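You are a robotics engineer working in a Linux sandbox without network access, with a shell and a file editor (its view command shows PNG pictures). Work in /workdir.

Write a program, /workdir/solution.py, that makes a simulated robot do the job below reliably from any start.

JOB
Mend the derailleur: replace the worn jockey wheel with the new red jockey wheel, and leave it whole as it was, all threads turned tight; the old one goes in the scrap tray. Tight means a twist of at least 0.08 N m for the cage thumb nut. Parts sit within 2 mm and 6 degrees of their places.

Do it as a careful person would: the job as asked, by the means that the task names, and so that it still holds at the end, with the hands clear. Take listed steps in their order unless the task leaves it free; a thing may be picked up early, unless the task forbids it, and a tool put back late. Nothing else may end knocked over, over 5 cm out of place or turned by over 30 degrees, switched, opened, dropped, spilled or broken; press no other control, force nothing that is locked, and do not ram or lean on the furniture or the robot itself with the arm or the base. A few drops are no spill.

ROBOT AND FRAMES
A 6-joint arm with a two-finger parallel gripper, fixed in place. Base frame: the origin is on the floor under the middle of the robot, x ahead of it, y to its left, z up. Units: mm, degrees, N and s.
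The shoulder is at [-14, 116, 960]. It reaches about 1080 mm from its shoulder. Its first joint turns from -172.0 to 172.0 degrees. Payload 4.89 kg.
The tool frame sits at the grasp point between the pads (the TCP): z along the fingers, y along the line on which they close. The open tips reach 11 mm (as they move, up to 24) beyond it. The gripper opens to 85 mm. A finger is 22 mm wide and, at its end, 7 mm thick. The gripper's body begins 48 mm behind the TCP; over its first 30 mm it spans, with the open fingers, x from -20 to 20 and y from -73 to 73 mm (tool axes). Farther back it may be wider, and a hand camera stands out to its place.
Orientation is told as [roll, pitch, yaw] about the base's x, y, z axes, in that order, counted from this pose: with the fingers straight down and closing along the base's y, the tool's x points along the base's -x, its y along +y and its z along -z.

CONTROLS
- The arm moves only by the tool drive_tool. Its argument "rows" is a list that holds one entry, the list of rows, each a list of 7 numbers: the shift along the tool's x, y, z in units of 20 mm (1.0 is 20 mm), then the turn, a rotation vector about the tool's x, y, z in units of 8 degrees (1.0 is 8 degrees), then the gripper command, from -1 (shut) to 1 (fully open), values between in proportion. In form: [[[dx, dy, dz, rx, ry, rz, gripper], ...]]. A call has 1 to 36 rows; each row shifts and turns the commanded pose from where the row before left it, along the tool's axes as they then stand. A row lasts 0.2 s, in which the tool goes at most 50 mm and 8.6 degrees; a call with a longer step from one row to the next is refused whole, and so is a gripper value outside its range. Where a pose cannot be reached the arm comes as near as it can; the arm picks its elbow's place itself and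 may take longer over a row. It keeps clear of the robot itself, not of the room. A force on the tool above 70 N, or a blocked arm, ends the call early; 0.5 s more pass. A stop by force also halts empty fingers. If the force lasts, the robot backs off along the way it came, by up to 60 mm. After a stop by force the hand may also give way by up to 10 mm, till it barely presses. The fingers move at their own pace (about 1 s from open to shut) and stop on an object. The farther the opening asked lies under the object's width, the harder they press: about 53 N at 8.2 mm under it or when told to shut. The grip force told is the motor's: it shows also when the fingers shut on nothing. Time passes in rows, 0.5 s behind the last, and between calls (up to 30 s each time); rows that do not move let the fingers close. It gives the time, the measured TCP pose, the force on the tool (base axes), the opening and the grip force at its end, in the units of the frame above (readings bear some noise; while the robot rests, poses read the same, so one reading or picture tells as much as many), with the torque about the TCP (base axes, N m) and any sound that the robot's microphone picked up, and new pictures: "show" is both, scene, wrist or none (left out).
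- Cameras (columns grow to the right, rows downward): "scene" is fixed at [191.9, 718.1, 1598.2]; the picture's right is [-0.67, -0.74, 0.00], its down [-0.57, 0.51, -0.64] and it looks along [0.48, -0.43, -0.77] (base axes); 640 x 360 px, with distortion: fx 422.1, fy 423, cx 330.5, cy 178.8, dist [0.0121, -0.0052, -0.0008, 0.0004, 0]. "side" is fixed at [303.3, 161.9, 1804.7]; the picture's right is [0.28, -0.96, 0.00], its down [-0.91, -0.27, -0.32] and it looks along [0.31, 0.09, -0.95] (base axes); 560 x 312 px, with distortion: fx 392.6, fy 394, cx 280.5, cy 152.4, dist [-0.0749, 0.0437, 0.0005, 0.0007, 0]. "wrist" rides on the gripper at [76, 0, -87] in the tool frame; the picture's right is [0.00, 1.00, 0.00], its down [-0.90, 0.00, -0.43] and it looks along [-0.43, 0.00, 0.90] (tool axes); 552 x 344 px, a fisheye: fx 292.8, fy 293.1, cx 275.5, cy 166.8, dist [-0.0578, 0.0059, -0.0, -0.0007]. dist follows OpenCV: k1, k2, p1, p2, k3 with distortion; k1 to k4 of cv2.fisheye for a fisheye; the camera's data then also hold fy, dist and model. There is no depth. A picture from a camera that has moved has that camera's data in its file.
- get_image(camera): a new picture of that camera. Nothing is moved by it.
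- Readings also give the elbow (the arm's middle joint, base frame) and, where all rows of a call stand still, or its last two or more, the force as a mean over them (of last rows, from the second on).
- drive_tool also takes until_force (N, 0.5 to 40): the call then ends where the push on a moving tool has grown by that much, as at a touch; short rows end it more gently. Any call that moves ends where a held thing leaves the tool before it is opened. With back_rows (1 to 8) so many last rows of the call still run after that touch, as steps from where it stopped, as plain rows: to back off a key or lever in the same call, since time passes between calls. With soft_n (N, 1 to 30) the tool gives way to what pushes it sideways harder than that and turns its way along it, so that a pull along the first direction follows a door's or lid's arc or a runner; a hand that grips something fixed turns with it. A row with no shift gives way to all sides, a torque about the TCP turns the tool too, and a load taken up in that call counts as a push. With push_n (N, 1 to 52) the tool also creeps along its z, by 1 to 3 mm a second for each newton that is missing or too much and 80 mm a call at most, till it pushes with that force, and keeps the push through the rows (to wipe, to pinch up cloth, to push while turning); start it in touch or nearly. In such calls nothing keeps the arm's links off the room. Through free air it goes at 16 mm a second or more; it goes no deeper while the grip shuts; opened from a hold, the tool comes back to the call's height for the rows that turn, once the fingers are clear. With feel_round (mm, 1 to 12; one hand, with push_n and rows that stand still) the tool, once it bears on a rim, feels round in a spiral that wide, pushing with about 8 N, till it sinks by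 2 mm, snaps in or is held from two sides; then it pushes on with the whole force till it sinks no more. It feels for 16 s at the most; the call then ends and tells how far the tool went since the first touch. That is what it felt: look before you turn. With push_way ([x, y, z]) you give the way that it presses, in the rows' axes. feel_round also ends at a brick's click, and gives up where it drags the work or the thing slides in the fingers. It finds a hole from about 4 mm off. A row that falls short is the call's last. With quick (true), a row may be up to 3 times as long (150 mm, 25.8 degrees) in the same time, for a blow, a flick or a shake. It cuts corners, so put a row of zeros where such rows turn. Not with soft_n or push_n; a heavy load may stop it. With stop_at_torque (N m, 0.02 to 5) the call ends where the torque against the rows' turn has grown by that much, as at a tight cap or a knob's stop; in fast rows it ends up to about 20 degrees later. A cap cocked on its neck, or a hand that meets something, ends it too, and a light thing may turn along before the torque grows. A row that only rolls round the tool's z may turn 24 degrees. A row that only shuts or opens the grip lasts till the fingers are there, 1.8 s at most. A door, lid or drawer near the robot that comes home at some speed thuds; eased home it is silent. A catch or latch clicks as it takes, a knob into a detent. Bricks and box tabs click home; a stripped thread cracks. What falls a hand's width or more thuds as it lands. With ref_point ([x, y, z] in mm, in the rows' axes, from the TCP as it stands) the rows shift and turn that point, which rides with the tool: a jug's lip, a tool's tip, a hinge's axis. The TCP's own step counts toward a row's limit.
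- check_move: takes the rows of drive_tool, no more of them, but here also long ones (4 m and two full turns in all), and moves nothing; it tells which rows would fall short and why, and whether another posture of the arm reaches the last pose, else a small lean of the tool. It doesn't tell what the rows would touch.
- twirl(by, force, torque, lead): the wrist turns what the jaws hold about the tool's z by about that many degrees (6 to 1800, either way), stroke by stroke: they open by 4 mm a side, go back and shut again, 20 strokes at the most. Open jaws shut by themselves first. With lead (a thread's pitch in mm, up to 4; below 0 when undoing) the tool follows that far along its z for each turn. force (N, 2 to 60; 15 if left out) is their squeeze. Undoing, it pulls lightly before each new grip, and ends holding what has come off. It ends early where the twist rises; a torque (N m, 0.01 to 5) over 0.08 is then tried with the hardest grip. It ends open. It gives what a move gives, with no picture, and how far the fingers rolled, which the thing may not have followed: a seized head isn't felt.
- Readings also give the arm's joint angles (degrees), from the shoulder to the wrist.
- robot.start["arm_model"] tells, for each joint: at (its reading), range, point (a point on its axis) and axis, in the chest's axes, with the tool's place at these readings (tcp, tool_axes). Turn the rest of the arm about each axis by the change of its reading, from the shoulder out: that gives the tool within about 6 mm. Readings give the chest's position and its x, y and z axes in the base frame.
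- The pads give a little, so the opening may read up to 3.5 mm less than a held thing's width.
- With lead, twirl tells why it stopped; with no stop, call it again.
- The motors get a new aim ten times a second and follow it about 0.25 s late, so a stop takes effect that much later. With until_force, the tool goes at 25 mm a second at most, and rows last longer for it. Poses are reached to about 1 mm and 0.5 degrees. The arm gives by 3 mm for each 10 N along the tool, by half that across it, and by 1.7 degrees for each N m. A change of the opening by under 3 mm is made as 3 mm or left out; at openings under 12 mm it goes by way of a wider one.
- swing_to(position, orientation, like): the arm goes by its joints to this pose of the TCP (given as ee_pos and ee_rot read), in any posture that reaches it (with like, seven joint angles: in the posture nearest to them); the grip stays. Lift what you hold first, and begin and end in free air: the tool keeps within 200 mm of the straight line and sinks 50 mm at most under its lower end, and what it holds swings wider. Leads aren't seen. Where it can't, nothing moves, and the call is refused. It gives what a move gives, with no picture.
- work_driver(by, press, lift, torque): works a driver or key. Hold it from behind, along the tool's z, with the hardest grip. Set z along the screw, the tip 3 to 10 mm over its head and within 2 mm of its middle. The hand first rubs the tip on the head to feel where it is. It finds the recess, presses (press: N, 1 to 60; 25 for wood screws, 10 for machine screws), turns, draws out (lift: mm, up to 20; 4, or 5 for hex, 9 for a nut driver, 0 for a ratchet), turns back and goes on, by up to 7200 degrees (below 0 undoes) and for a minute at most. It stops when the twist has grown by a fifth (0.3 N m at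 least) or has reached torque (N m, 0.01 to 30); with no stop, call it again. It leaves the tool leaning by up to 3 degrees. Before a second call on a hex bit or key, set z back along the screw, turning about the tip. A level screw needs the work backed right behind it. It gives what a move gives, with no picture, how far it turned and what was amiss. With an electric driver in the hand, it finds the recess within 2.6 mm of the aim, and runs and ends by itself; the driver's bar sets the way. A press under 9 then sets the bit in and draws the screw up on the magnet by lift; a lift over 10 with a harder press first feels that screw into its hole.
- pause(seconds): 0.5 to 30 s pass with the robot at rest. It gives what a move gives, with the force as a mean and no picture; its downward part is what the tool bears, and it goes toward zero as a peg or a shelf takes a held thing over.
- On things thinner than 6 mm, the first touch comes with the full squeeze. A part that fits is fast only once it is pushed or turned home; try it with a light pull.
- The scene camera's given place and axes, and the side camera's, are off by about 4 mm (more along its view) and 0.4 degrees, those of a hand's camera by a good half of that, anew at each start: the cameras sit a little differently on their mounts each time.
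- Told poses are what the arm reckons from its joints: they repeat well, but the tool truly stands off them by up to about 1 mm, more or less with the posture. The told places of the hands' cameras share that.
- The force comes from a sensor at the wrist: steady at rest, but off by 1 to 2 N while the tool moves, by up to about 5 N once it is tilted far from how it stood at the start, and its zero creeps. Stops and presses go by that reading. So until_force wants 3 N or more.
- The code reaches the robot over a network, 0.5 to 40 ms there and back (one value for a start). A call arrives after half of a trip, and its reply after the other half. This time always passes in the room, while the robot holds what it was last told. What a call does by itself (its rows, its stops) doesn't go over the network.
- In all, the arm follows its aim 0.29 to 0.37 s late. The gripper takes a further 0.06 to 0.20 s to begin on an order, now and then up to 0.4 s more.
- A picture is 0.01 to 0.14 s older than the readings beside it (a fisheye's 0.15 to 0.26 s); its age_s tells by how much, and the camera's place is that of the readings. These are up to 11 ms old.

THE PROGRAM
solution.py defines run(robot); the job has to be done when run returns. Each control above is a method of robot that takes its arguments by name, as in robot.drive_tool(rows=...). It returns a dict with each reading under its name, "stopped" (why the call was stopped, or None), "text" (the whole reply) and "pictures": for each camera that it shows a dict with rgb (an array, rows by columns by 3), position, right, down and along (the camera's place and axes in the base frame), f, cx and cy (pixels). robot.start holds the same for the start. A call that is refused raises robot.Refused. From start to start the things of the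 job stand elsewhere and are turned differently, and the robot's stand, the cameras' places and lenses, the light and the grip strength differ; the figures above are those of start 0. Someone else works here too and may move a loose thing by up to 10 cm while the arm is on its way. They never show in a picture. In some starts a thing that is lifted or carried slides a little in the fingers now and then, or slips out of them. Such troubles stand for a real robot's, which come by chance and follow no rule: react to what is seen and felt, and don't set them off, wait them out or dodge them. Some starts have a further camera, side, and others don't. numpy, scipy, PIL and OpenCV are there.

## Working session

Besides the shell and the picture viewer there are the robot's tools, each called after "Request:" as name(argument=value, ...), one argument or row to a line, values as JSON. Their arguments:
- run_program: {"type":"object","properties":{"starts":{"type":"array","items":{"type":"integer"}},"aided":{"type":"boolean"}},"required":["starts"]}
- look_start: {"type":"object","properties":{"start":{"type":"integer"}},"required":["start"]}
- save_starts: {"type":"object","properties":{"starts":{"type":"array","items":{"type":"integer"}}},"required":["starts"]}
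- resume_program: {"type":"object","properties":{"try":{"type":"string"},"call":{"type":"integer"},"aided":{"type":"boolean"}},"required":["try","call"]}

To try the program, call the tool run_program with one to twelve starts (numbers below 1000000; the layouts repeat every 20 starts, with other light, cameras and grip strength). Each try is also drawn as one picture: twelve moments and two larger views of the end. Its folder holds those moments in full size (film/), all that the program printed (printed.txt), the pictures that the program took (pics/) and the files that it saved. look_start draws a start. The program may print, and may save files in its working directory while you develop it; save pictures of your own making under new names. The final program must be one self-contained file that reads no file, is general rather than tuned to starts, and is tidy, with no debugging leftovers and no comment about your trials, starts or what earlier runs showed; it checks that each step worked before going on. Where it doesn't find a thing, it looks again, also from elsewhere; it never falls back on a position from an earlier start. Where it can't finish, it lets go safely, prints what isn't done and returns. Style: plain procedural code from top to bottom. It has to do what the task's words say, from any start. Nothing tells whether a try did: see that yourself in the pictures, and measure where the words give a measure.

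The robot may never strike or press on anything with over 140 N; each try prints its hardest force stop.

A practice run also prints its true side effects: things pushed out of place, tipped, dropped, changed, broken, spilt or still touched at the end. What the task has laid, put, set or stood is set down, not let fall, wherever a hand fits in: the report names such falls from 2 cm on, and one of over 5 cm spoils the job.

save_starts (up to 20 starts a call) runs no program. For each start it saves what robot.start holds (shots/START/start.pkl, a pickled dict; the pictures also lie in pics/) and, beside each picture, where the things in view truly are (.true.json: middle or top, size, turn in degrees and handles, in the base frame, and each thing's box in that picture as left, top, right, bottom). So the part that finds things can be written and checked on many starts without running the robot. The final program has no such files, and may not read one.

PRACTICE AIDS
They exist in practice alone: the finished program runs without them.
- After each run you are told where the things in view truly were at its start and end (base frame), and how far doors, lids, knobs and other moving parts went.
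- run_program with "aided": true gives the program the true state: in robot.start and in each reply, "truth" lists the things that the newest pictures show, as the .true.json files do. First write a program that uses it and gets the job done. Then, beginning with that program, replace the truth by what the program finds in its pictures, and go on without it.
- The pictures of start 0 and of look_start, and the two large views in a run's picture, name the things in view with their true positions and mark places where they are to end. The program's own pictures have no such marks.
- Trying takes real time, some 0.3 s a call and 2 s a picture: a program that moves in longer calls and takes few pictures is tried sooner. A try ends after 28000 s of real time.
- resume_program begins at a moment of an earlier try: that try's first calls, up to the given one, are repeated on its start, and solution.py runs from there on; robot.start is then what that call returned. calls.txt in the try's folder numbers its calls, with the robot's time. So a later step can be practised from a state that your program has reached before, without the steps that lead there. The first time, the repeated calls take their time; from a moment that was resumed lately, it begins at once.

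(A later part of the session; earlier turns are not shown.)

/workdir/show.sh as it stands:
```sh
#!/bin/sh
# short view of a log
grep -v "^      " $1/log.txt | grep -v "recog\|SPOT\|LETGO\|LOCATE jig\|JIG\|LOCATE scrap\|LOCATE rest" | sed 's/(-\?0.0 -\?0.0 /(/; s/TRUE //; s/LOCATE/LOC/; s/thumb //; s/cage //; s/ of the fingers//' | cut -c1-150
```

```bash
cd /workdir && ./show.sh runs/015_start13 | grep -v "STEP\|slipped" | tail -n +4 | head -50 | cut -c1-125; echo; ./show.sh runs/015_start16 | grep -v "STEP\|slipped" | tail -n +4 | head -90| cut -c1-125
```

```text
  LOC nut (630.6 312.5 823.9)(0.0) (630 313 824) y-90.0 t0
DROP row 17 of 22 from (630 313 869) to (516 313 869)
  LOC nut (537.9 312.7 758.3)(0.0) (537 314 759) y-94.0 t0
  LOC nut (537.6 313.1 758.7)(0.0) (537 314 759) y-94.0 t0
  TAKE (537.6 313.1 779.2)(0.0) open 30 cost 0.0 lack 0.0
DROP row -1 of 2 from (537 313 870) to (506 281 869)
  LOC nut (542.2 339.1 758.3)(0.0) (541 340 759) y80.0 t180
  LOC nut (541.2 338.6 760.5)(0.0) (541 340 759) y80.0 t180
  TAKE (541.2 338.6 779.5)(0.0) open 30 cost 0.0 lack 0.0
  LOWER left 1.4
  LOC nut (630.8 386.5 823.4)(0.0) (630 387 824) y-90.0 t0
DROP row 1 of 22 from (632 386 869) to (516 387 869)
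  LOC nut (524.8 285.7 759.4)(-0.0) (524 286 759) y-131.0 t180
  LOC nut (524.8 285.8 758.9)(-0.0) (524 286 759) y-131.0 t180
  TAKE (524.8 285.8 777.9)(-45.0) open 30 cost 0.0 lack 0.0
DROP row 5 of 6 from (525 286 870) to (516 387 869)
  LOC nut (518.0 382.2 759.2)(0.0) (517 382 759) y-80.0 t180
  LOC nut (517.9 382.0 758.9)(0.0) (517 382 759) y-80.0 t180
  TAKE (517.9 382.0 777.9)(0.0) open 30 cost 0.0 lack 0.0
  LOWER left 0.2
  LOC plate (630.9 349.7 815.3)(90.1) (630 350 815) y-90.0 t0
  TAKE (630.9 349.7 836.8)(90.1) open 28 cost 0.0 lack 0.0
DROP row 1 of 8 from (631 350 869) to (536 550 869)
  LOC plate (571.9 386.0 761.0)(-15.5 -1.8 91.0) (570 387 763) y-90.0 t132
  TAKE (565.5 422.2 782.8)(-15.5 -1.8 91.0) open 40 cost 7.2 lack 0.0
TROUBLE the fingers did not close on the plate
  LOC plate (571.4 386.2 761.9)(-18.9 -0.2 90.1) (570 386 763) y-90.0 t132
  TAKE (563.8 385.8 784.2)(-19.5 14.0 85.1) open 28 cost 10.2 lack 0.0
TROUBLE the fingers did not close on the plate
  LOC plate (571.1 386.0 762.5)(-11.3 -0.6 90.3) (570 387 763) y-90.0 t130
  TAKE (566.5 386.0 785.6)(-11.7 -15.3 93.3) open 28 cost 10.2 lack 0.7
TROUBLE the fingers did not close on the plate
  LOC plate (572.2 386.0 761.2)(-15.1 -1.4 90.9) (570 387 763) y-90.0 t130
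  TAKE (567.2 348.5 781.1)(-15.1 -1.4 90.9) open 40 cost 7.2 lack 0.0
TROUBLE the fingers did not close on the plate
  LOC plate (572.1 386.3 761.1)(-18.5 -0.5 90.4) (570 387 763) y-90.0 t131
  TAKE (564.7 385.7 783.4)(-19.1 13.7 85.6) open 28 cost 10.2 lack 0.6
TROUBLE the fingers did not close on the plate
  LOC plate (572.6 386.2 761.0)(-14.3 -0.5 90.2) (571 387 763) y-90.0 t129
  TAKE (566.9 349.4 783.4)(-14.8 -15.0 94.0) open 40 cost 17.4 lack 0.0
TROUBLE the fingers did not close on the plate
  LOC plate (572.3 385.9 761.5)(-14.5 0.8 89.1) (571 387 763) y-90.0 t129
  TAKE (566.3 349.3 782.9)(-14.5 0.8 89.1) open 40 cost 7.2 lack 0.0
TROUBLE the fingers did not close on the plate
  LOC plate (572.1 386.3 761.6)(-12.2 -2.3 91.6) (571 387 763) y-90.0 t129
  TAKE (566.1 421.8 786.0)(-12.5 12.4 88.4) open 40 cost 17.4 lack 0.0
TROUBLE the fingers did not close on the plate
  LOC plate (573.4 386.3 760.3)(-13.7 -1.3 90.8) (571 387 763) y-90.0 t129
  TAKE (567.3 423.2 784.0)(14.2 15.8 -85.5) open 40 cost 17.4 lack 0.0
TROUBLE the fingers did not close on the plate

  LOC nut (679.7 313.1 824.5)(-0.0) (680 313 824) y-90.0 t0
DROP row 2 of 22 from (680 313 869) to (565 313 869)
  LOC nut (610.6 283.4 760.5)(-138.2) (610 283 761) y131.0 t90
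  LOC nut (610.2 283.4 761.7)(-137.5) (610 283 761) y131.0 t90
  TAKE (601.5 275.5 784.5)(-0.0 -30.0 42.5) open 30 cost 15.5 lack 0.2
  LOWER left 0.3
  LOC nut (679.7 386.8 824.5)(0.0) (680 387 824) y-90.0 t0
DROP row 8 of 22 from (680 387 870) to (565 387 869)
  LOC nut (637.5 386.9 773.0)(0.0) (637 387 773) y3.0 t0
  LOC nut (637.4 386.9 773.0)(0.0) (637 387 773) y3.0 t0
  TAKE (637.4 386.9 793.5)(0.0) open 30 cost 0.0 lack 0.0
DROP row 0 of 3 from (637 387 869) to (565 387 869)
  LOC nut (602.4 401.2 759.0)(0.0) (602 401 759) y120.0 t180
  LOC nut (602.8 401.2 757.9)(-0.0) (602 401 759) y120.0 t180
  TAKE (602.8 401.2 776.9)(-0.0) open 30 cost 0.0 lack 0.0
  LOWER left -1.2
  LOC plate (679.8 350.0 816.1)(89.9) (680 350 815) y-90.0 t0
  TAKE (679.8 350.0 837.6)(89.9) open 28 cost 0.0 lack 0.0
DROP row 2 of 8 from (680 350 869) to (584 550 869)
  LOC plate (641.4 406.7 766.8)(80.5) (641 407 767) y-100.0 t180
  TAKE (647.5 443.1 788.3)(80.5) open 40 cost 7.2 lack 0.0
DROP row -1 of 12 from (595 350 939) to (573 481 869)
  LOC plate (621.4 380.1 767.3)(-12.0 -13.3 32.0) (621 380 766) y-148.0 t16
  TAKE (614.9 381.3 787.8)(-12.0 -13.3 32.0) open 28 cost 0.0 lack 0.0
TROUBLE the fingers did not close on the plate
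  LOC plate (622.5 377.2 767.0)(-2.5 -14.5 31.5) (623 377 767) y-148.0 t16
  TAKE (616.7 374.9 789.7)(-2.4 0.5 30.8) open 28 cost 10.2 lack 0.0
  LOWER left 1.6
  LOC plate (575.1 443.0 753.1)(89.6) (575 443 753) y-90.0 t0
  TAKE (575.1 443.0 774.6)(89.6) open 28 cost 0.0 lack 0.0
  LOWER left -2.2
  LOC worn wheel (680.1 313.1 811.0)(-16.0) (680 312 810) y-90.0 t0
  LOC worn wheel (679.9 313.2 810.9)(-16.2) (680 312 810) y-90.0 t0
  TAKE (679.9 313.2 828.6)(0.1) open 57 cost 0.0 lack 0.0
DROP row 1 of 8 from (680 313 869) to (715 80 869)
  LOC worn wheel (693.7 216.5 756.9)(-8.4) (693 217 756) y114.0 t180
  LOC worn wheel (693.7 216.5 755.8)(-8.8) (693 217 756) y114.0 t180
  TAKE (693.7 216.5 773.5)(56.7) open 56 cost 0.0 lack 0.0
DROP row 5 of 8 from (694 217 870) to (715 80 869)
  LOC worn wheel (625.2 52.4 756.6)(-53.8) (626 53 756) y36.0 t0
  LOC worn wheel (625.3 52.4 756.3)(-53.9) (626 53 756) y36.0 t0
  TAKE (625.3 52.4 774.0)(11.5) open 56 cost 0.0 lack 0.0
  LOWER left 0.3
  LOC worn wheel (685.3 124.1 760.7)(-64.7) (686 124 760) y25.0 t0
  LOC new wheel (674.8 550.2 769.0)(16.2) (675 549 768) y-90.0 t0
  TAKE (674.8 550.2 786.7)(-0.1) open 57 cost 0.0 lack 0.0
DROP row 2 of 8 from (675 550 870) to (680 313 869)
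  LOC new wheel (676.6 463.3 761.1)(-19.1 6.0 14.7) (677 463 761) y-90.0 t20
  TAKE (676.9 469.4 777.7)(-8.1 18.3 63.5) open 57 cost 0.0 lack 0.0
TROUBLE the fingers did not close on the new wheel
  LOC new wheel (675.0 463.7 761.2)(-19.0 4.9 12.3) (675 463 761) y-93.0 t19
  TAKE (675.1 469.6 777.9)(-7.9 -18.0 -67.5) open 57 cost 0.0 lack 0.0
  LOC new wheel (673.6 483.1 755.9)(13.7) (674 482 756) y-93.0 t0
  TAKE (673.6 483.1 773.6)(46.4) open 57 cost 0.0 lack 0.0
DROP row 1 of 8 from (674 483 869) to (679 313 869)
  LOC new wheel (673.3 448.0 768.4)(-42.2 -3.5 -4.1) (673 448 769) y-118.0 t42
  TAKE (673.3 459.9 781.5)(-16.7 -39.4 -64.8) open 57 cost 0.0 lack 0.0
TROUBLE the arm did not get to its aim
  LOC new wheel (673.0 448.0 769.1)(-42.3 -3.4 -4.0) (673 448 769) y-118.0 t42
  TAKE (673.1 460.0 782.1)(-11.8 41.1 72.0) open 57 cost 0.0 lack 0.0
TROUBLE the arm did not get to its aim
  LOC new wheel (673.1 447.9 769.2)(-42.2 -3.3 -3.9) (673 448 769) y-118.0 t42
  TAKE (672.7 460.6 784.3)(-30.5 49.3 43.0) open 57 cost 10.2 lack 0.0
TROUBLE the arm did not get to its aim
  LOC new wheel (673.3 448.1 768.8)(-42.2 -3.4 -4.0) (673 448 769) y-118.0 t42
  TAKE (673.1 462.1 782.8)(-14.3 -25.0 -69.5) open 57 cost 10.2 lack 0.0
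  LOWER left 0.1
  LOC new wheel (574.6 443.2 756.4)(64.9) (575 443 756) y-41.0 t0
  TAKE (574.6 443.2 774.1)(-0.5) open 57 cost 0.0 lack 0.0
  HELD new wheel (0.3 -0.5 -18.4)(-0.0 -0.1 65.7) world (680.4 311.8 850.4)(0.0 0.2 49.8) (681 311 850) y-57.0 t0
  LOWER left 0.2
  LOC new wheel (680.2 312.8 810.2)(49.0) (680 312 810) y-57.0 t0
  LOC plate (584.4 550.0 765.5)(89.6) (584 550 765) y-90.0 t0
  TAKE (584.1 513.0 787.0)(89.6) open 40 cost 7.2 lack 0.0
DROP row 7 of 12 from (595 350 939) to (577 478 869)
  LOC plate (581.4 420.4 753.9)(-80.7) (581 420 753) y99.0 t180
  TAKE (581.4 420.4 775.4)(-80.7) open 28 cost 0.0 lack 0.0
DROP row 2 of 22 from (581 420 870) to (680 350 869)
  LOC plate (593.0 411.2 753.8)(-69.5) (593 411 753) y111.0 t180
  TAKE (593.0 411.2 775.3)(-69.5) open 28 cost 0.0 lack 0.0
  HELD plate (0.0 0.2 -22.1)(-0.1 -0.1 -0.3) world (680.2 349.6 846.8)(0.1 -0.1 89.5) (680 350 846) y-90.0 t179
  LOWER left 2.9
  FEEL 816.28 diff -0.70
TROUBLE the fingers felt nothing where a part should be
  LOC plate (680.4 350.3 813.5)(1.0 5.8 89.9) (680 350 813) y-90.0 t174
  TAKE (680.8 352.5 834.8)(1.0 5.8 89.9) open 28 cost 0.0 lack 0.0
  HELD plate (-0.1 -0.1 -21.8)(0.0 -0.1 -0.1) world (679.6 349.3 848.2)(0.0 -0.1 89.7) (680 350 848) y-90.0 t179
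  LOWER left 0.6
  FEEL 816.48 diff -0.50
TROUBLE the fingers felt nothing where a part should be
```

```bash
cd /workdir && ls && wc -l p*.py && cat p1_head.py
```

```text
aided1.py
bak
base.py
build.sh
ed.py
mont.py
p1_head.py
p2_vision.py
p3_motion.py
p4_job.py
p8_drop.py
p9_dev.py
pics
runs
shots
show.sh
solution.py
start0
t1.py
t10.py
t11.py
t12.py
t13.py
t14.py
t15.py
t16.py
t17.py
t18.py
t2.py
t3.py
t4.py
t5.py
t6.py
t7.py
t8.py
t9.py
tv.py
v
vis.py
  181 p1_head.py
  209 p2_vision.py
  461 p3_motion.py
  295 p4_job.py
   21 p8_drop.py
   63 p9_dev.py
 1230 total
"""Replace the worn jockey wheel of a derailleur with the new red one.

The wrist camera finds each part by its outline, on the bench and in the hand.
Heights are checked by touch. Lengths are in mm, angles in degrees. A pose is a
centre and a turn (a rotation matrix, which is a mere yaw for a level thing).
"""
from collections import namedtuple
from itertools import product

import cv2
import numpy as np
from scipy.optimize import least_squares
from scipy.spatial.transform import Rotation

UP = np.array([0.0, 0.0, 1.0])
TOOL_AXES = np.diag([-1.0, 1.0, -1.0])

# The green board and the derailleur in its jig. Heights count from the nuts' centres.
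BOARD_SIZE = (300.0, 640.0)
BOARD_COLOUR = np.array([115.0, 155.0, 115.0])
STUD_SPACING = 74.0
PLATE_SEAT, WHEEL_SEAT, BOARD_TOP = -8.5, -14.0, -72.0
STUD_TIP, THREAD_START, TRAVEL = 4.0, 5.0, 45.0
TOOTH = 360 / 11
THREAD_PITCH = 0.8
TRAY_FLOOR = 4.0
NUT_TORQUE = 0.15
NUT_WIDTH = 19.0
HALF_FINGER = 11.0
FINGER_PLAY = 12.0
ATTEMPTS = 10

Pose = namedtuple("Pose", "centre turn")
Fit = namedtuple("Fit", "pose support kind")
Kind = namedtuple("Kind", "outline body symmetry height grip_height grip_step hues saturations tint")
Grasp = namedtuple("Grasp", "pose opening cost")


class Trouble(Exception):
    """A step went wrong in a way that another attempt may mend."""


# What has been learnt of the cameras, the bench, the things on it and the hand.
camera = {"gain": np.ones(3), "mount": np.zeros(6)}
bench = {}
things = {}
hand = {}


# ---------------------------------------------------------------- geometry

def turned(rotation_vector):
    return Rotation.from_rotvec(rotation_vector, degrees=True).as_matrix()


def yawed(yaw):
    return turned(yaw * UP)


def rotation_vector(turn):
    return Rotation.from_matrix(turn).as_rotvec(degrees=True)


def yaw_of(turn):
    return np.degrees(np.arctan2(turn[1, 0] - turn[0, 1], turn[0, 0] + turn[1, 1]))


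def tilt_of(turn):
    return np.degrees(np.arccos(np.clip(turn[2, 2], -1, 1)))


def nearest_yaw(yaw, symmetry, wanted):
    """Of the yaws that look alike, the one nearest to the wanted one."""
    return wanted + (yaw - wanted + symmetry / 2) % symmetry - symmetry / 2


def apart(a, b):
    """The level distance between points."""
    return np.linalg.norm((a - b)[..., :2], axis=-1)


def at_height(point, z):
    return np.array([point[0], point[1], z])


def carried(pose, before, now):
    """Where a pose gets to when what bears it goes from one pose to another."""
    turn = now.turn @ before.turn.T
    return Pose(now.centre + turn @ (pose.centre - before.centre), turn @ pose.turn)


# ---------------------------------------------------------------- outlines of the things

def arc(radius, degrees):
    return np.c_[radius * np.cos(np.radians(degrees)), radius * np.sin(np.radians(degrees))]


def prism(corners, top, bottom, pitch):
    """Rows of x, y, outward normal, top and bottom, along corners that have the solid on their left."""
    ring = np.vstack([corners, corners[0]])
    length = np.r_[0, np.cumsum(np.linalg.norm(np.diff(ring, axis=0), axis=1))]
    count = round(length[-1] / pitch)
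    marks = (np.arange(count) + 0.5) * length[-1] / count
    before, points, after = (np.c_[np.interp(marks + d, length, ring[:, 0]), np.interp(marks + d, length, ring[:, 1])]
                             for d in (-0.3, 0, 0.3))
    along = (after - before) / np.linalg.norm(after - before, axis=1, keepdims=True)
    return np.c_[points, along[:, 1], -along[:, 0], np.full(count, top), np.full(count, bottom)]


def disc(radius, top, bottom):
    return prism(arc(radius, np.arange(0, 360, 5)), top, bottom, 1.2)


def hole(radius, height, x=0):
    return prism(arc(radius, np.arange(360, 0, -5)) + (x, 0), height, height, 0.8)


def block(half_x, half_y, half_z, x=0):
    corners = np.array([(1, -1), (1, 1), (-1, 1), (-1, -1)]) * (half_x, half_y) + (x, 0)
    return prism(corners, half_z, -half_z, 3)


def wheel_outline(angles, radii):
    """Teeth of the given profile, one of them along y, round the metal bearing."""
    degrees = np.arange(0, 360, 0.5)
    teeth = arc(np.interp(degrees, angles, radii, period=TOOTH), degrees + 90)
    return np.vstack([prism(teeth, 1.1, -1.1, 1.5), hole(8.2, 4)])


def lying_nut_outline():
    """A nut on its side, its head towards x: the edges of its faces stand on circles."""
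    half = np.array([(-7, -6), (-2, -6), (-2, -9.1), (7, -9.1)])
    outline = prism(np.vstack([half, half[::-1] * (1, -1)]), 0, 0, 1)
    radius = np.where(outline[:, 0] < -2.1, 6, 9.1)
    rise = np.sqrt(np.maximum(radius ** 2 - outline[:, 1] ** 2, 0))
    return np.c_[outline[:, :4], rise, -rise]


def plate_outline():
    """A waisted strip along x with a hole in each round end."""
    x = STUD_SPACING / 2
    end = np.vstack([(21, -8.1), arc(14, np.arange(-118, 119, 4)) + (x, 0), (21, 8.1)])
    return np.vstack([prism(np.vstack([end, -end]), 1.5, -1.5, 2), hole(2.7, 1.5, x), hole(2.7, 1.5, -x)])


# Bodies are made of boxes with rounded upright edges: x, y, z, half sizes along them, and the rounding.
# The derailleur's y leads from the worn wheel's stud to the other one.
DERAILLEUR_BODY = [(0, 37, -14, 0, 0, 4, 23.5), (0, 37, -8, 0, 0, 12, 3), (0, -37, -8, 0, 0, 12, 3),
                   (0, 0, -19.5, 0, 37, 1.5, 11), (34, -41, -44, 0, 0, 15, 12), (17, 45, -34, 0, 0, 12, 14),
                   (26, 0, -37, 5, 30, 8, 8), (35, -62, -45, 0, 7, 5, 5)]
# The board, the table under it, and the room behind it, which the hand keeps out of.
BENCH_BODY = [(0, 0, -6, 150, 320, 6, 0), (0, 0, -62, 900, 900, 50, 0), (480, 0, 200, 300, 900, 300, 0)]
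TRAY_BODY = [(0, 0, -12, 45, 55, 2, 0), (43.5, 0, 0, 1.5, 55, 14, 0), (-43.5, 0, 0, 1.5, 55, 14, 0),
             (0, 53.5, 0, 45, 1.5, 14, 0), (0, -53.5, 0, 45, 1.5, 14, 0)]

# A part is gripped with the TCP at grip_height over its centre, at yaws that lie grip_step apart.
# The tint is a mix of red, green and blue in which the thing stands out.
NUT = Kind(np.vstack([disc(9, 7, 7), disc(9.1, 6.6, -1.7), hole(3.2, 7)]), [(0, 0, 0, 0, 0, 7, 9.5)],
           symmetry=0, height=14, grip_height=20.5, grip_step=15,
           hues=(195, 235), saturations=(0.5, 1), tint=lambda r, g, b: b - 0.7 * r - 0.3 * g)
UPTURNED_NUT = NUT._replace(outline=np.vstack([disc(9, 2, 2), disc(9.1, 1.7, -6.6), hole(3.2, 7)]), grip_height=19)
LYING_NUT = NUT._replace(outline=lying_nut_outline(), symmetry=360, height=19, grip_step=90,
                         tint=lambda r, g, b: 200 * (b - r) / (b + r + 15))
PLATE = Kind(plate_outline(), [(0, 0, 0, 37, 0, 1.5, 9), (37, 0, 0, 0, 0, 1.5, 14), (-37, 0, 0, 0, 0, 1.5, 14)],
             symmetry=180, height=3, grip_height=21.5, grip_step=180,
             hues=(-60, 105), saturations=(0, 1), tint=None)
WORN_WHEEL = Kind(wheel_outline([-16.4, -6, 0, 5], [18.6, 19.1, 23, 19.1]), [(0, 0, 0, 0, 0, 4, 23.5)],
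                  symmetry=TOOTH, height=8, grip_height=17.7, grip_step=TOOTH / 2,
                  hues=(22, 52), saturations=(0.35, 0.69), tint=None)
NEW_WHEEL = WORN_WHEEL._replace(outline=wheel_outline([-16.4, -8, 0, 8], [18.8, 19.8, 23.3, 19.8]),
                                hues=(-15, 18), saturations=(0.3, 1), tint=lambda r, g, b: r - g)
TRAY = Kind(block(45, 55, 14), TRAY_BODY,
            symmetry=180, height=28, grip_height=None, grip_step=None,
            hues=(36, 64), saturations=(0.55, 1), tint=lambda r, g, b: 0.7 * r + 0.3 * g - b)
JIG_BASE = Kind(block(54.5, 94.8, 6.5), [(0, 0, 0, 55, 95, 6.5, 0)],
                symmetry=180, height=13, grip_height=None, grip_step=None,
                hues=(165, 230), saturations=(0.1, 0.75), tint=lambda r, g, b: 200 * (b - 0.8 * g) / (b + g + 15))
RESTS = Kind(np.vstack([block(4, 22, 5.75, x) for x in (-15.5, 15.5)]),
             [(x, 0, 0, 4, 22, 5.75, 0) for x in (-15.5, 15.5)],
             symmetry=180, height=11.5, grip_height=None, grip_step=None,
             hues=(28, 66), saturations=(0.25, 0.7), tint=lambda r, g, b: r - 0.7 * g)
```

```bash
cd /workdir && cat p2_vision.py
```

```text
# ---------------------------------------------------------------- pictures

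def greenish(img, least):
    r, g, b = cv2.split(cv2.GaussianBlur(img, (0, 0), 1.0) + 5)
    return (g * g > least ** 2 * r * b) & (g > r) & (g > b)


def prepare(raw, on_wrist):
    """A picture with its colours balanced on the green board."""
    img = np.asarray(raw["rgb"], np.float32)
    green = greenish(img, 1.15)
    if green.mean() > 0.03:
        camera["gain"] = BOARD_COLOUR / np.median(img[green], axis=0)
    return dict(raw, img=(img * camera["gain"]).astype(np.float32), on_wrist=on_wrist,
                axes=np.array([raw["right"], raw["down"], raw["along"]], float),
                position=np.array(raw["position"], float))


def project(pic, points):
    """The pixels of points in the base frame; the wrist camera's mount is corrected."""
    local = (points - pic["position"]) @ pic["axes"].T
    if pic["on_wrist"]:
        local = (local - camera["mount"][:3]) @ turned(camera["mount"][3:])
    x, y, z = np.moveaxis(local, -1, 0)
    k = pic.get("dist", np.zeros(5))
    if pic.get("model") == "fisheye":
        radius = np.hypot(x, y) + 1e-9
        angle = np.arctan2(radius, z)
        scale = angle * np.polyval([k[3], k[2], k[1], k[0], 1], angle ** 2) / radius
    else:
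        z = np.maximum(z, 1.0)
        scale = np.polyval([k[1], k[0], 1], np.minimum((x * x + y * y) / (z * z), 1.0)) / z
    return np.stack([pic["cx"] + pic["f"] * x * scale, pic["cy"] + pic.get("fy", pic["f"]) * y * scale], -1)


def pixels_of(pic, pose, points):
    return project(pic, pose.centre + points @ pose.turn.T)


def sample(img, pixels):
    pixels = pixels.astype(np.float32)
    return cv2.remap(img.astype(np.float32), pixels[..., 0], pixels[..., 1], cv2.INTER_LINEAR)


def level_grid(centre, half, step=1.0):
    """The points of a level square round centre: rows go along x, columns along y."""
    ticks = np.arange(-round(half / step), round(half / step) + 1) * step
    x, y = np.meshgrid(ticks, ticks, indexing="ij")
    return centre + np.stack([x, y, 0 * x], -1)


def coloured(pic, kind):
    """Where the picture has the colour of a kind of thing."""
    hue, saturation, _ = cv2.split(cv2.cvtColor(pic["img"], cv2.COLOR_RGB2HSV))
    return (((hue - kind.hues[0]) % 360 <= kind.hues[1] - kind.hues[0])
            & (saturation >= kind.saturations[0]) & (saturation <= kind.saturations[1]))


def tinted(pic, kind):
    """The picture in the tint that sets a kind of thing off, or in all colours for a dull thing."""
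    if kind.tint is None:
        return 10 * np.sqrt(pic["img"])
    return np.maximum(kind.tint(*cv2.split(pic["img"])), 0)


def find_board(pic):
    """The board's rough pose, its y along its length; its known width gives its distance."""
    grid = level_grid(at_height(pic["position"] + 600 * pic["axes"][2], pic["position"][2] - 500), 800, 2)
    green = sample(greenish(pic["img"], 1.2), project(pic, grid)) > 0.5
    green = cv2.morphologyEx(green.astype(np.uint8), cv2.MORPH_OPEN, np.ones((3, 3), np.uint8))
    contours, _ = cv2.findContours(green, cv2.RETR_EXTERNAL, cv2.CHAIN_APPROX_SIMPLE)
    if not contours:
        return None
    corners = cv2.boxPoints(cv2.minAreaRect(max(contours, key=cv2.contourArea)))
    corners = grid[0, 0] + 2 * np.c_[corners[:, ::-1], np.zeros(4)]
    short, long = sorted(np.diff(corners[:3], axis=0), key=np.linalg.norm)
    if not 1.6 * np.linalg.norm(short) < np.linalg.norm(long) < 2.35 * np.linalg.norm(short):
        return None
    centre = pic["position"] + (corners.mean(0) - pic["position"]) * BOARD_SIZE[0] / np.linalg.norm(short)
    return Pose(centre, yawed(nearest_yaw(np.degrees(np.arctan2(short[1], short[0])), 180, 0)))


# ---------------------------------------------------------------- searching for an outline

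def edge_field(pic, kind, grid):
    """On a level grid: the edges' doubled directions (two layers) and the thing's colour."""
    pixels = project(pic, grid)
    flat = np.atleast_3d(cv2.GaussianBlur(sample(tinted(pic, kind), pixels), (0, 0), 1.2))
    slope = np.gradient(flat, axis=0) + 1j * np.gradient(flat, axis=1)
    edge = (slope ** 2).sum(-1) / ((np.abs(slope) ** 2).sum(-1) + 16)
    return np.dstack([edge.real, edge.imag, sample(coloured(pic, kind), pixels)]).astype(np.float32)


def stencil(kind, yaw, half, step):
    """Weights that give an edge field a score of 1 where it shows the thing at this yaw."""
    turn = yawed(yaw)[:2, :2]
    points, normals = kind.outline[:, :2] @ turn.T / step, kind.outline[:, 2:4] @ turn.T
    doubled = (normals @ [1, 1j]) ** 2
    weights = np.zeros((2 * half + 1, 2 * half + 1, 3), np.float32)
    for layer, (inset, weight) in enumerate([(0, 0.6 * doubled.real), (0, 0.6 * doubled.imag), (1.5, 0.4)]):
        cells = np.round(points - inset * normals).astype(int) + half
        np.add.at(weights[..., layer], (cells[:, 0], cells[:, 1]), weight / len(points))
    return weights


def search(kind, pics, around, reach, heights, avoid=()):
    """The level pose within reach that matches the pictures best, away from the places to avoid."""
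    size = np.linalg.norm(kind.outline[:, :2], axis=1).max()
    step = max(1.0, size / 22)
    half, cells = int(size / step) + 2, int(reach / step)
    yaws = np.linspace(0, kind.symmetry, int(np.radians(kind.symmetry) * size / step / 2) + 1, endpoint=False)
    stencils = [stencil(kind, yaw, half, step) for yaw in yaws]
    places = level_grid(around, cells * step, step)
    handicap = 0.0003 * apart(places, around) + sum(apart(places, other) < 14 for other in avoid)
    best, best_score = None, -np.inf
    for z in heights:
        grid = level_grid(at_height(around, z + kind.outline[0, 4]), (cells + half) * step, step)
        field = sum(edge_field(pic, kind, grid) for pic in pics) / len(pics)
        for yaw, weights in zip(yaws, stencils):
            score = cv2.matchTemplate(field, weights, cv2.TM_CCORR) - handicap
            cell = np.unravel_index(np.argmax(score), score.shape)
            if score[cell] > best_score:
                best, best_score = Pose(at_height(places[cell], z), yawed(yaw)), score[cell]
    return best


def colour_share(kind, pics, pose):
    """How much of the thing's rim has its colour."""
    rim = np.c_[kind.outline[:, :2] - 1.5 * kind.outline[:, 2:4], kind.outline[:, 4]]
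    return np.mean([sample(coloured(pic, kind), pixels_of(pic, pose, rim)[None]) for pic in pics])


# ---------------------------------------------------------------- fitting an outline

def outline_seen(kind, pose, pic):
    """A thing's outline as a camera sees it: points and outward normals in the thing's own frame."""
    xy, normal, top, bottom = np.split(kind.outline, [2, 4, 5], axis=1)
    eye = (pic["position"] - pose.centre) @ pose.turn
    wall_shows = ((eye[:2] - xy) * normal).sum(1, keepdims=True) > 0
    return np.c_[xy, np.where(wall_shows, bottom, top)], np.c_[normal, 0 * top]


def find_edges(pic, kind, pose, reach):
    """For each outline point, the picture's best edge within reach (pixels) across the outline."""
    points, normals = outline_seen(kind, pose, pic)
    pixels = pixels_of(pic, pose, points)
    along = pixels_of(pic, pose, points + 0.3 * np.cross(UP, normals)) - pixels
    across = along[:, ::-1] * [1, -1] / (np.linalg.norm(along, axis=1, keepdims=True) + 1e-9)
    across *= np.sign((across * (pixels_of(pic, pose, points + 0.3 * normals) - pixels)).sum(1, keepdims=True))
    offsets = np.arange(-10 * reach - 8, 10 * reach + 9) / 10
    img = cv2.GaussianBlur(tinted(pic, kind), (0, 0), 0.6)
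    profile = sample(img, pixels[:, None] + offsets[:, None] * across[:, None])
    fading, offsets = profile[:, :-16] - profile[:, 16:], offsets[8:-8]
    strength = np.linalg.norm(fading, axis=-1) if kind.tint is None else fading
    best = np.argmax(strength * (1 - 0.25 * (offsets / reach) ** 2), axis=1)
    in_picture = np.all((pixels > 4) & (pixels < np.array(img.shape[1::-1]) - 5), axis=1)
    found = in_picture & (strength[np.arange(len(best)), best] > 6) & (np.abs(offsets[best]) < reach - 0.15)
    return points[found], (pixels + offsets[best, None] * across)[found], across[found]


def fit_outlines(kind, pics, poses_of, spread, reaches):
    """Fit the parameters of poses_of, each likely within its spread of zero, to the pictures' edges.

    Gives the parameters and the share of the outlines that lies on an edge.
    """
    def misses(values):
        return np.concatenate([((pixels_of(pic, pose, points) - pixels) * across).sum(1)
                               for pose, views in zip(poses_of(values), edges)
                               for pic, (points, pixels, across) in zip(pics, views)])

    spread = np.array(spread, float)
    fitted = np.zeros(len(spread))
    for reach in reaches:
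        edges = [[find_edges(pic, kind, pose, reach) for pic in pics] for pose in poses_of(fitted)]
        for _ in range(3):
            weight = 1 / np.hypot(1, 4 * misses(fitted) / reach)
            fitted = least_squares(lambda v: np.r_[weight * misses(v), v / spread], fitted, x_scale=spread).x
    return fitted, np.sum(np.abs(misses(fitted)) < 0.9) / (len(kind.outline) * len(pics) * len(edges))


def refine(kind, pics, rough, spread):
    """The fit that lies near a rough pose; spread is along and about the thing's own axes."""
    def poses_of(v):
        return [Pose(rough.centre + rough.turn @ v[:3], rough.turn @ turned(v[3:]))]

    spread = np.array(spread, float)
    if not kind.symmetry:
        spread[5] = 0.01
    fitted, support = fit_outlines(kind, pics, poses_of, spread, (6, 4, 3, 2, 2))
    return Fit(poses_of(fitted)[0], support, kind)


def best_of(fits):
    return max(fits, key=lambda fit: fit.support)


def recognise(kind, pics, around, heights, avoid):
    """The best fit of a kind of thing round a point: level, unless it fits clearly better leaning."""
    rough = search(kind, pics, around, 70, heights, avoid)
    yaws = range(0, 360, 45) if kind is LYING_NUT else [0]
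    level = best_of(refine(kind, pics, Pose(rough.centre, rough.turn @ yawed(yaw)), [4, 4, 4, 0.01, 0.01, 10])
                    for yaw in yaws)
    if level.support > 0.8 or kind is LYING_NUT or kind.grip_height is None:
        return level
    leaning = best_of(refine(kind, pics, Pose(level.pose.centre, level.pose.turn @ turned(lean)), [4, 4, 4, 8, 8, 10])
                      for lean in ([0, 0, 0], [15, 0, 0], [-15, 0, 0], [0, 15, 0], [0, -15, 0]))
    return leaning if leaning.support > level.support + 0.12 else level
```

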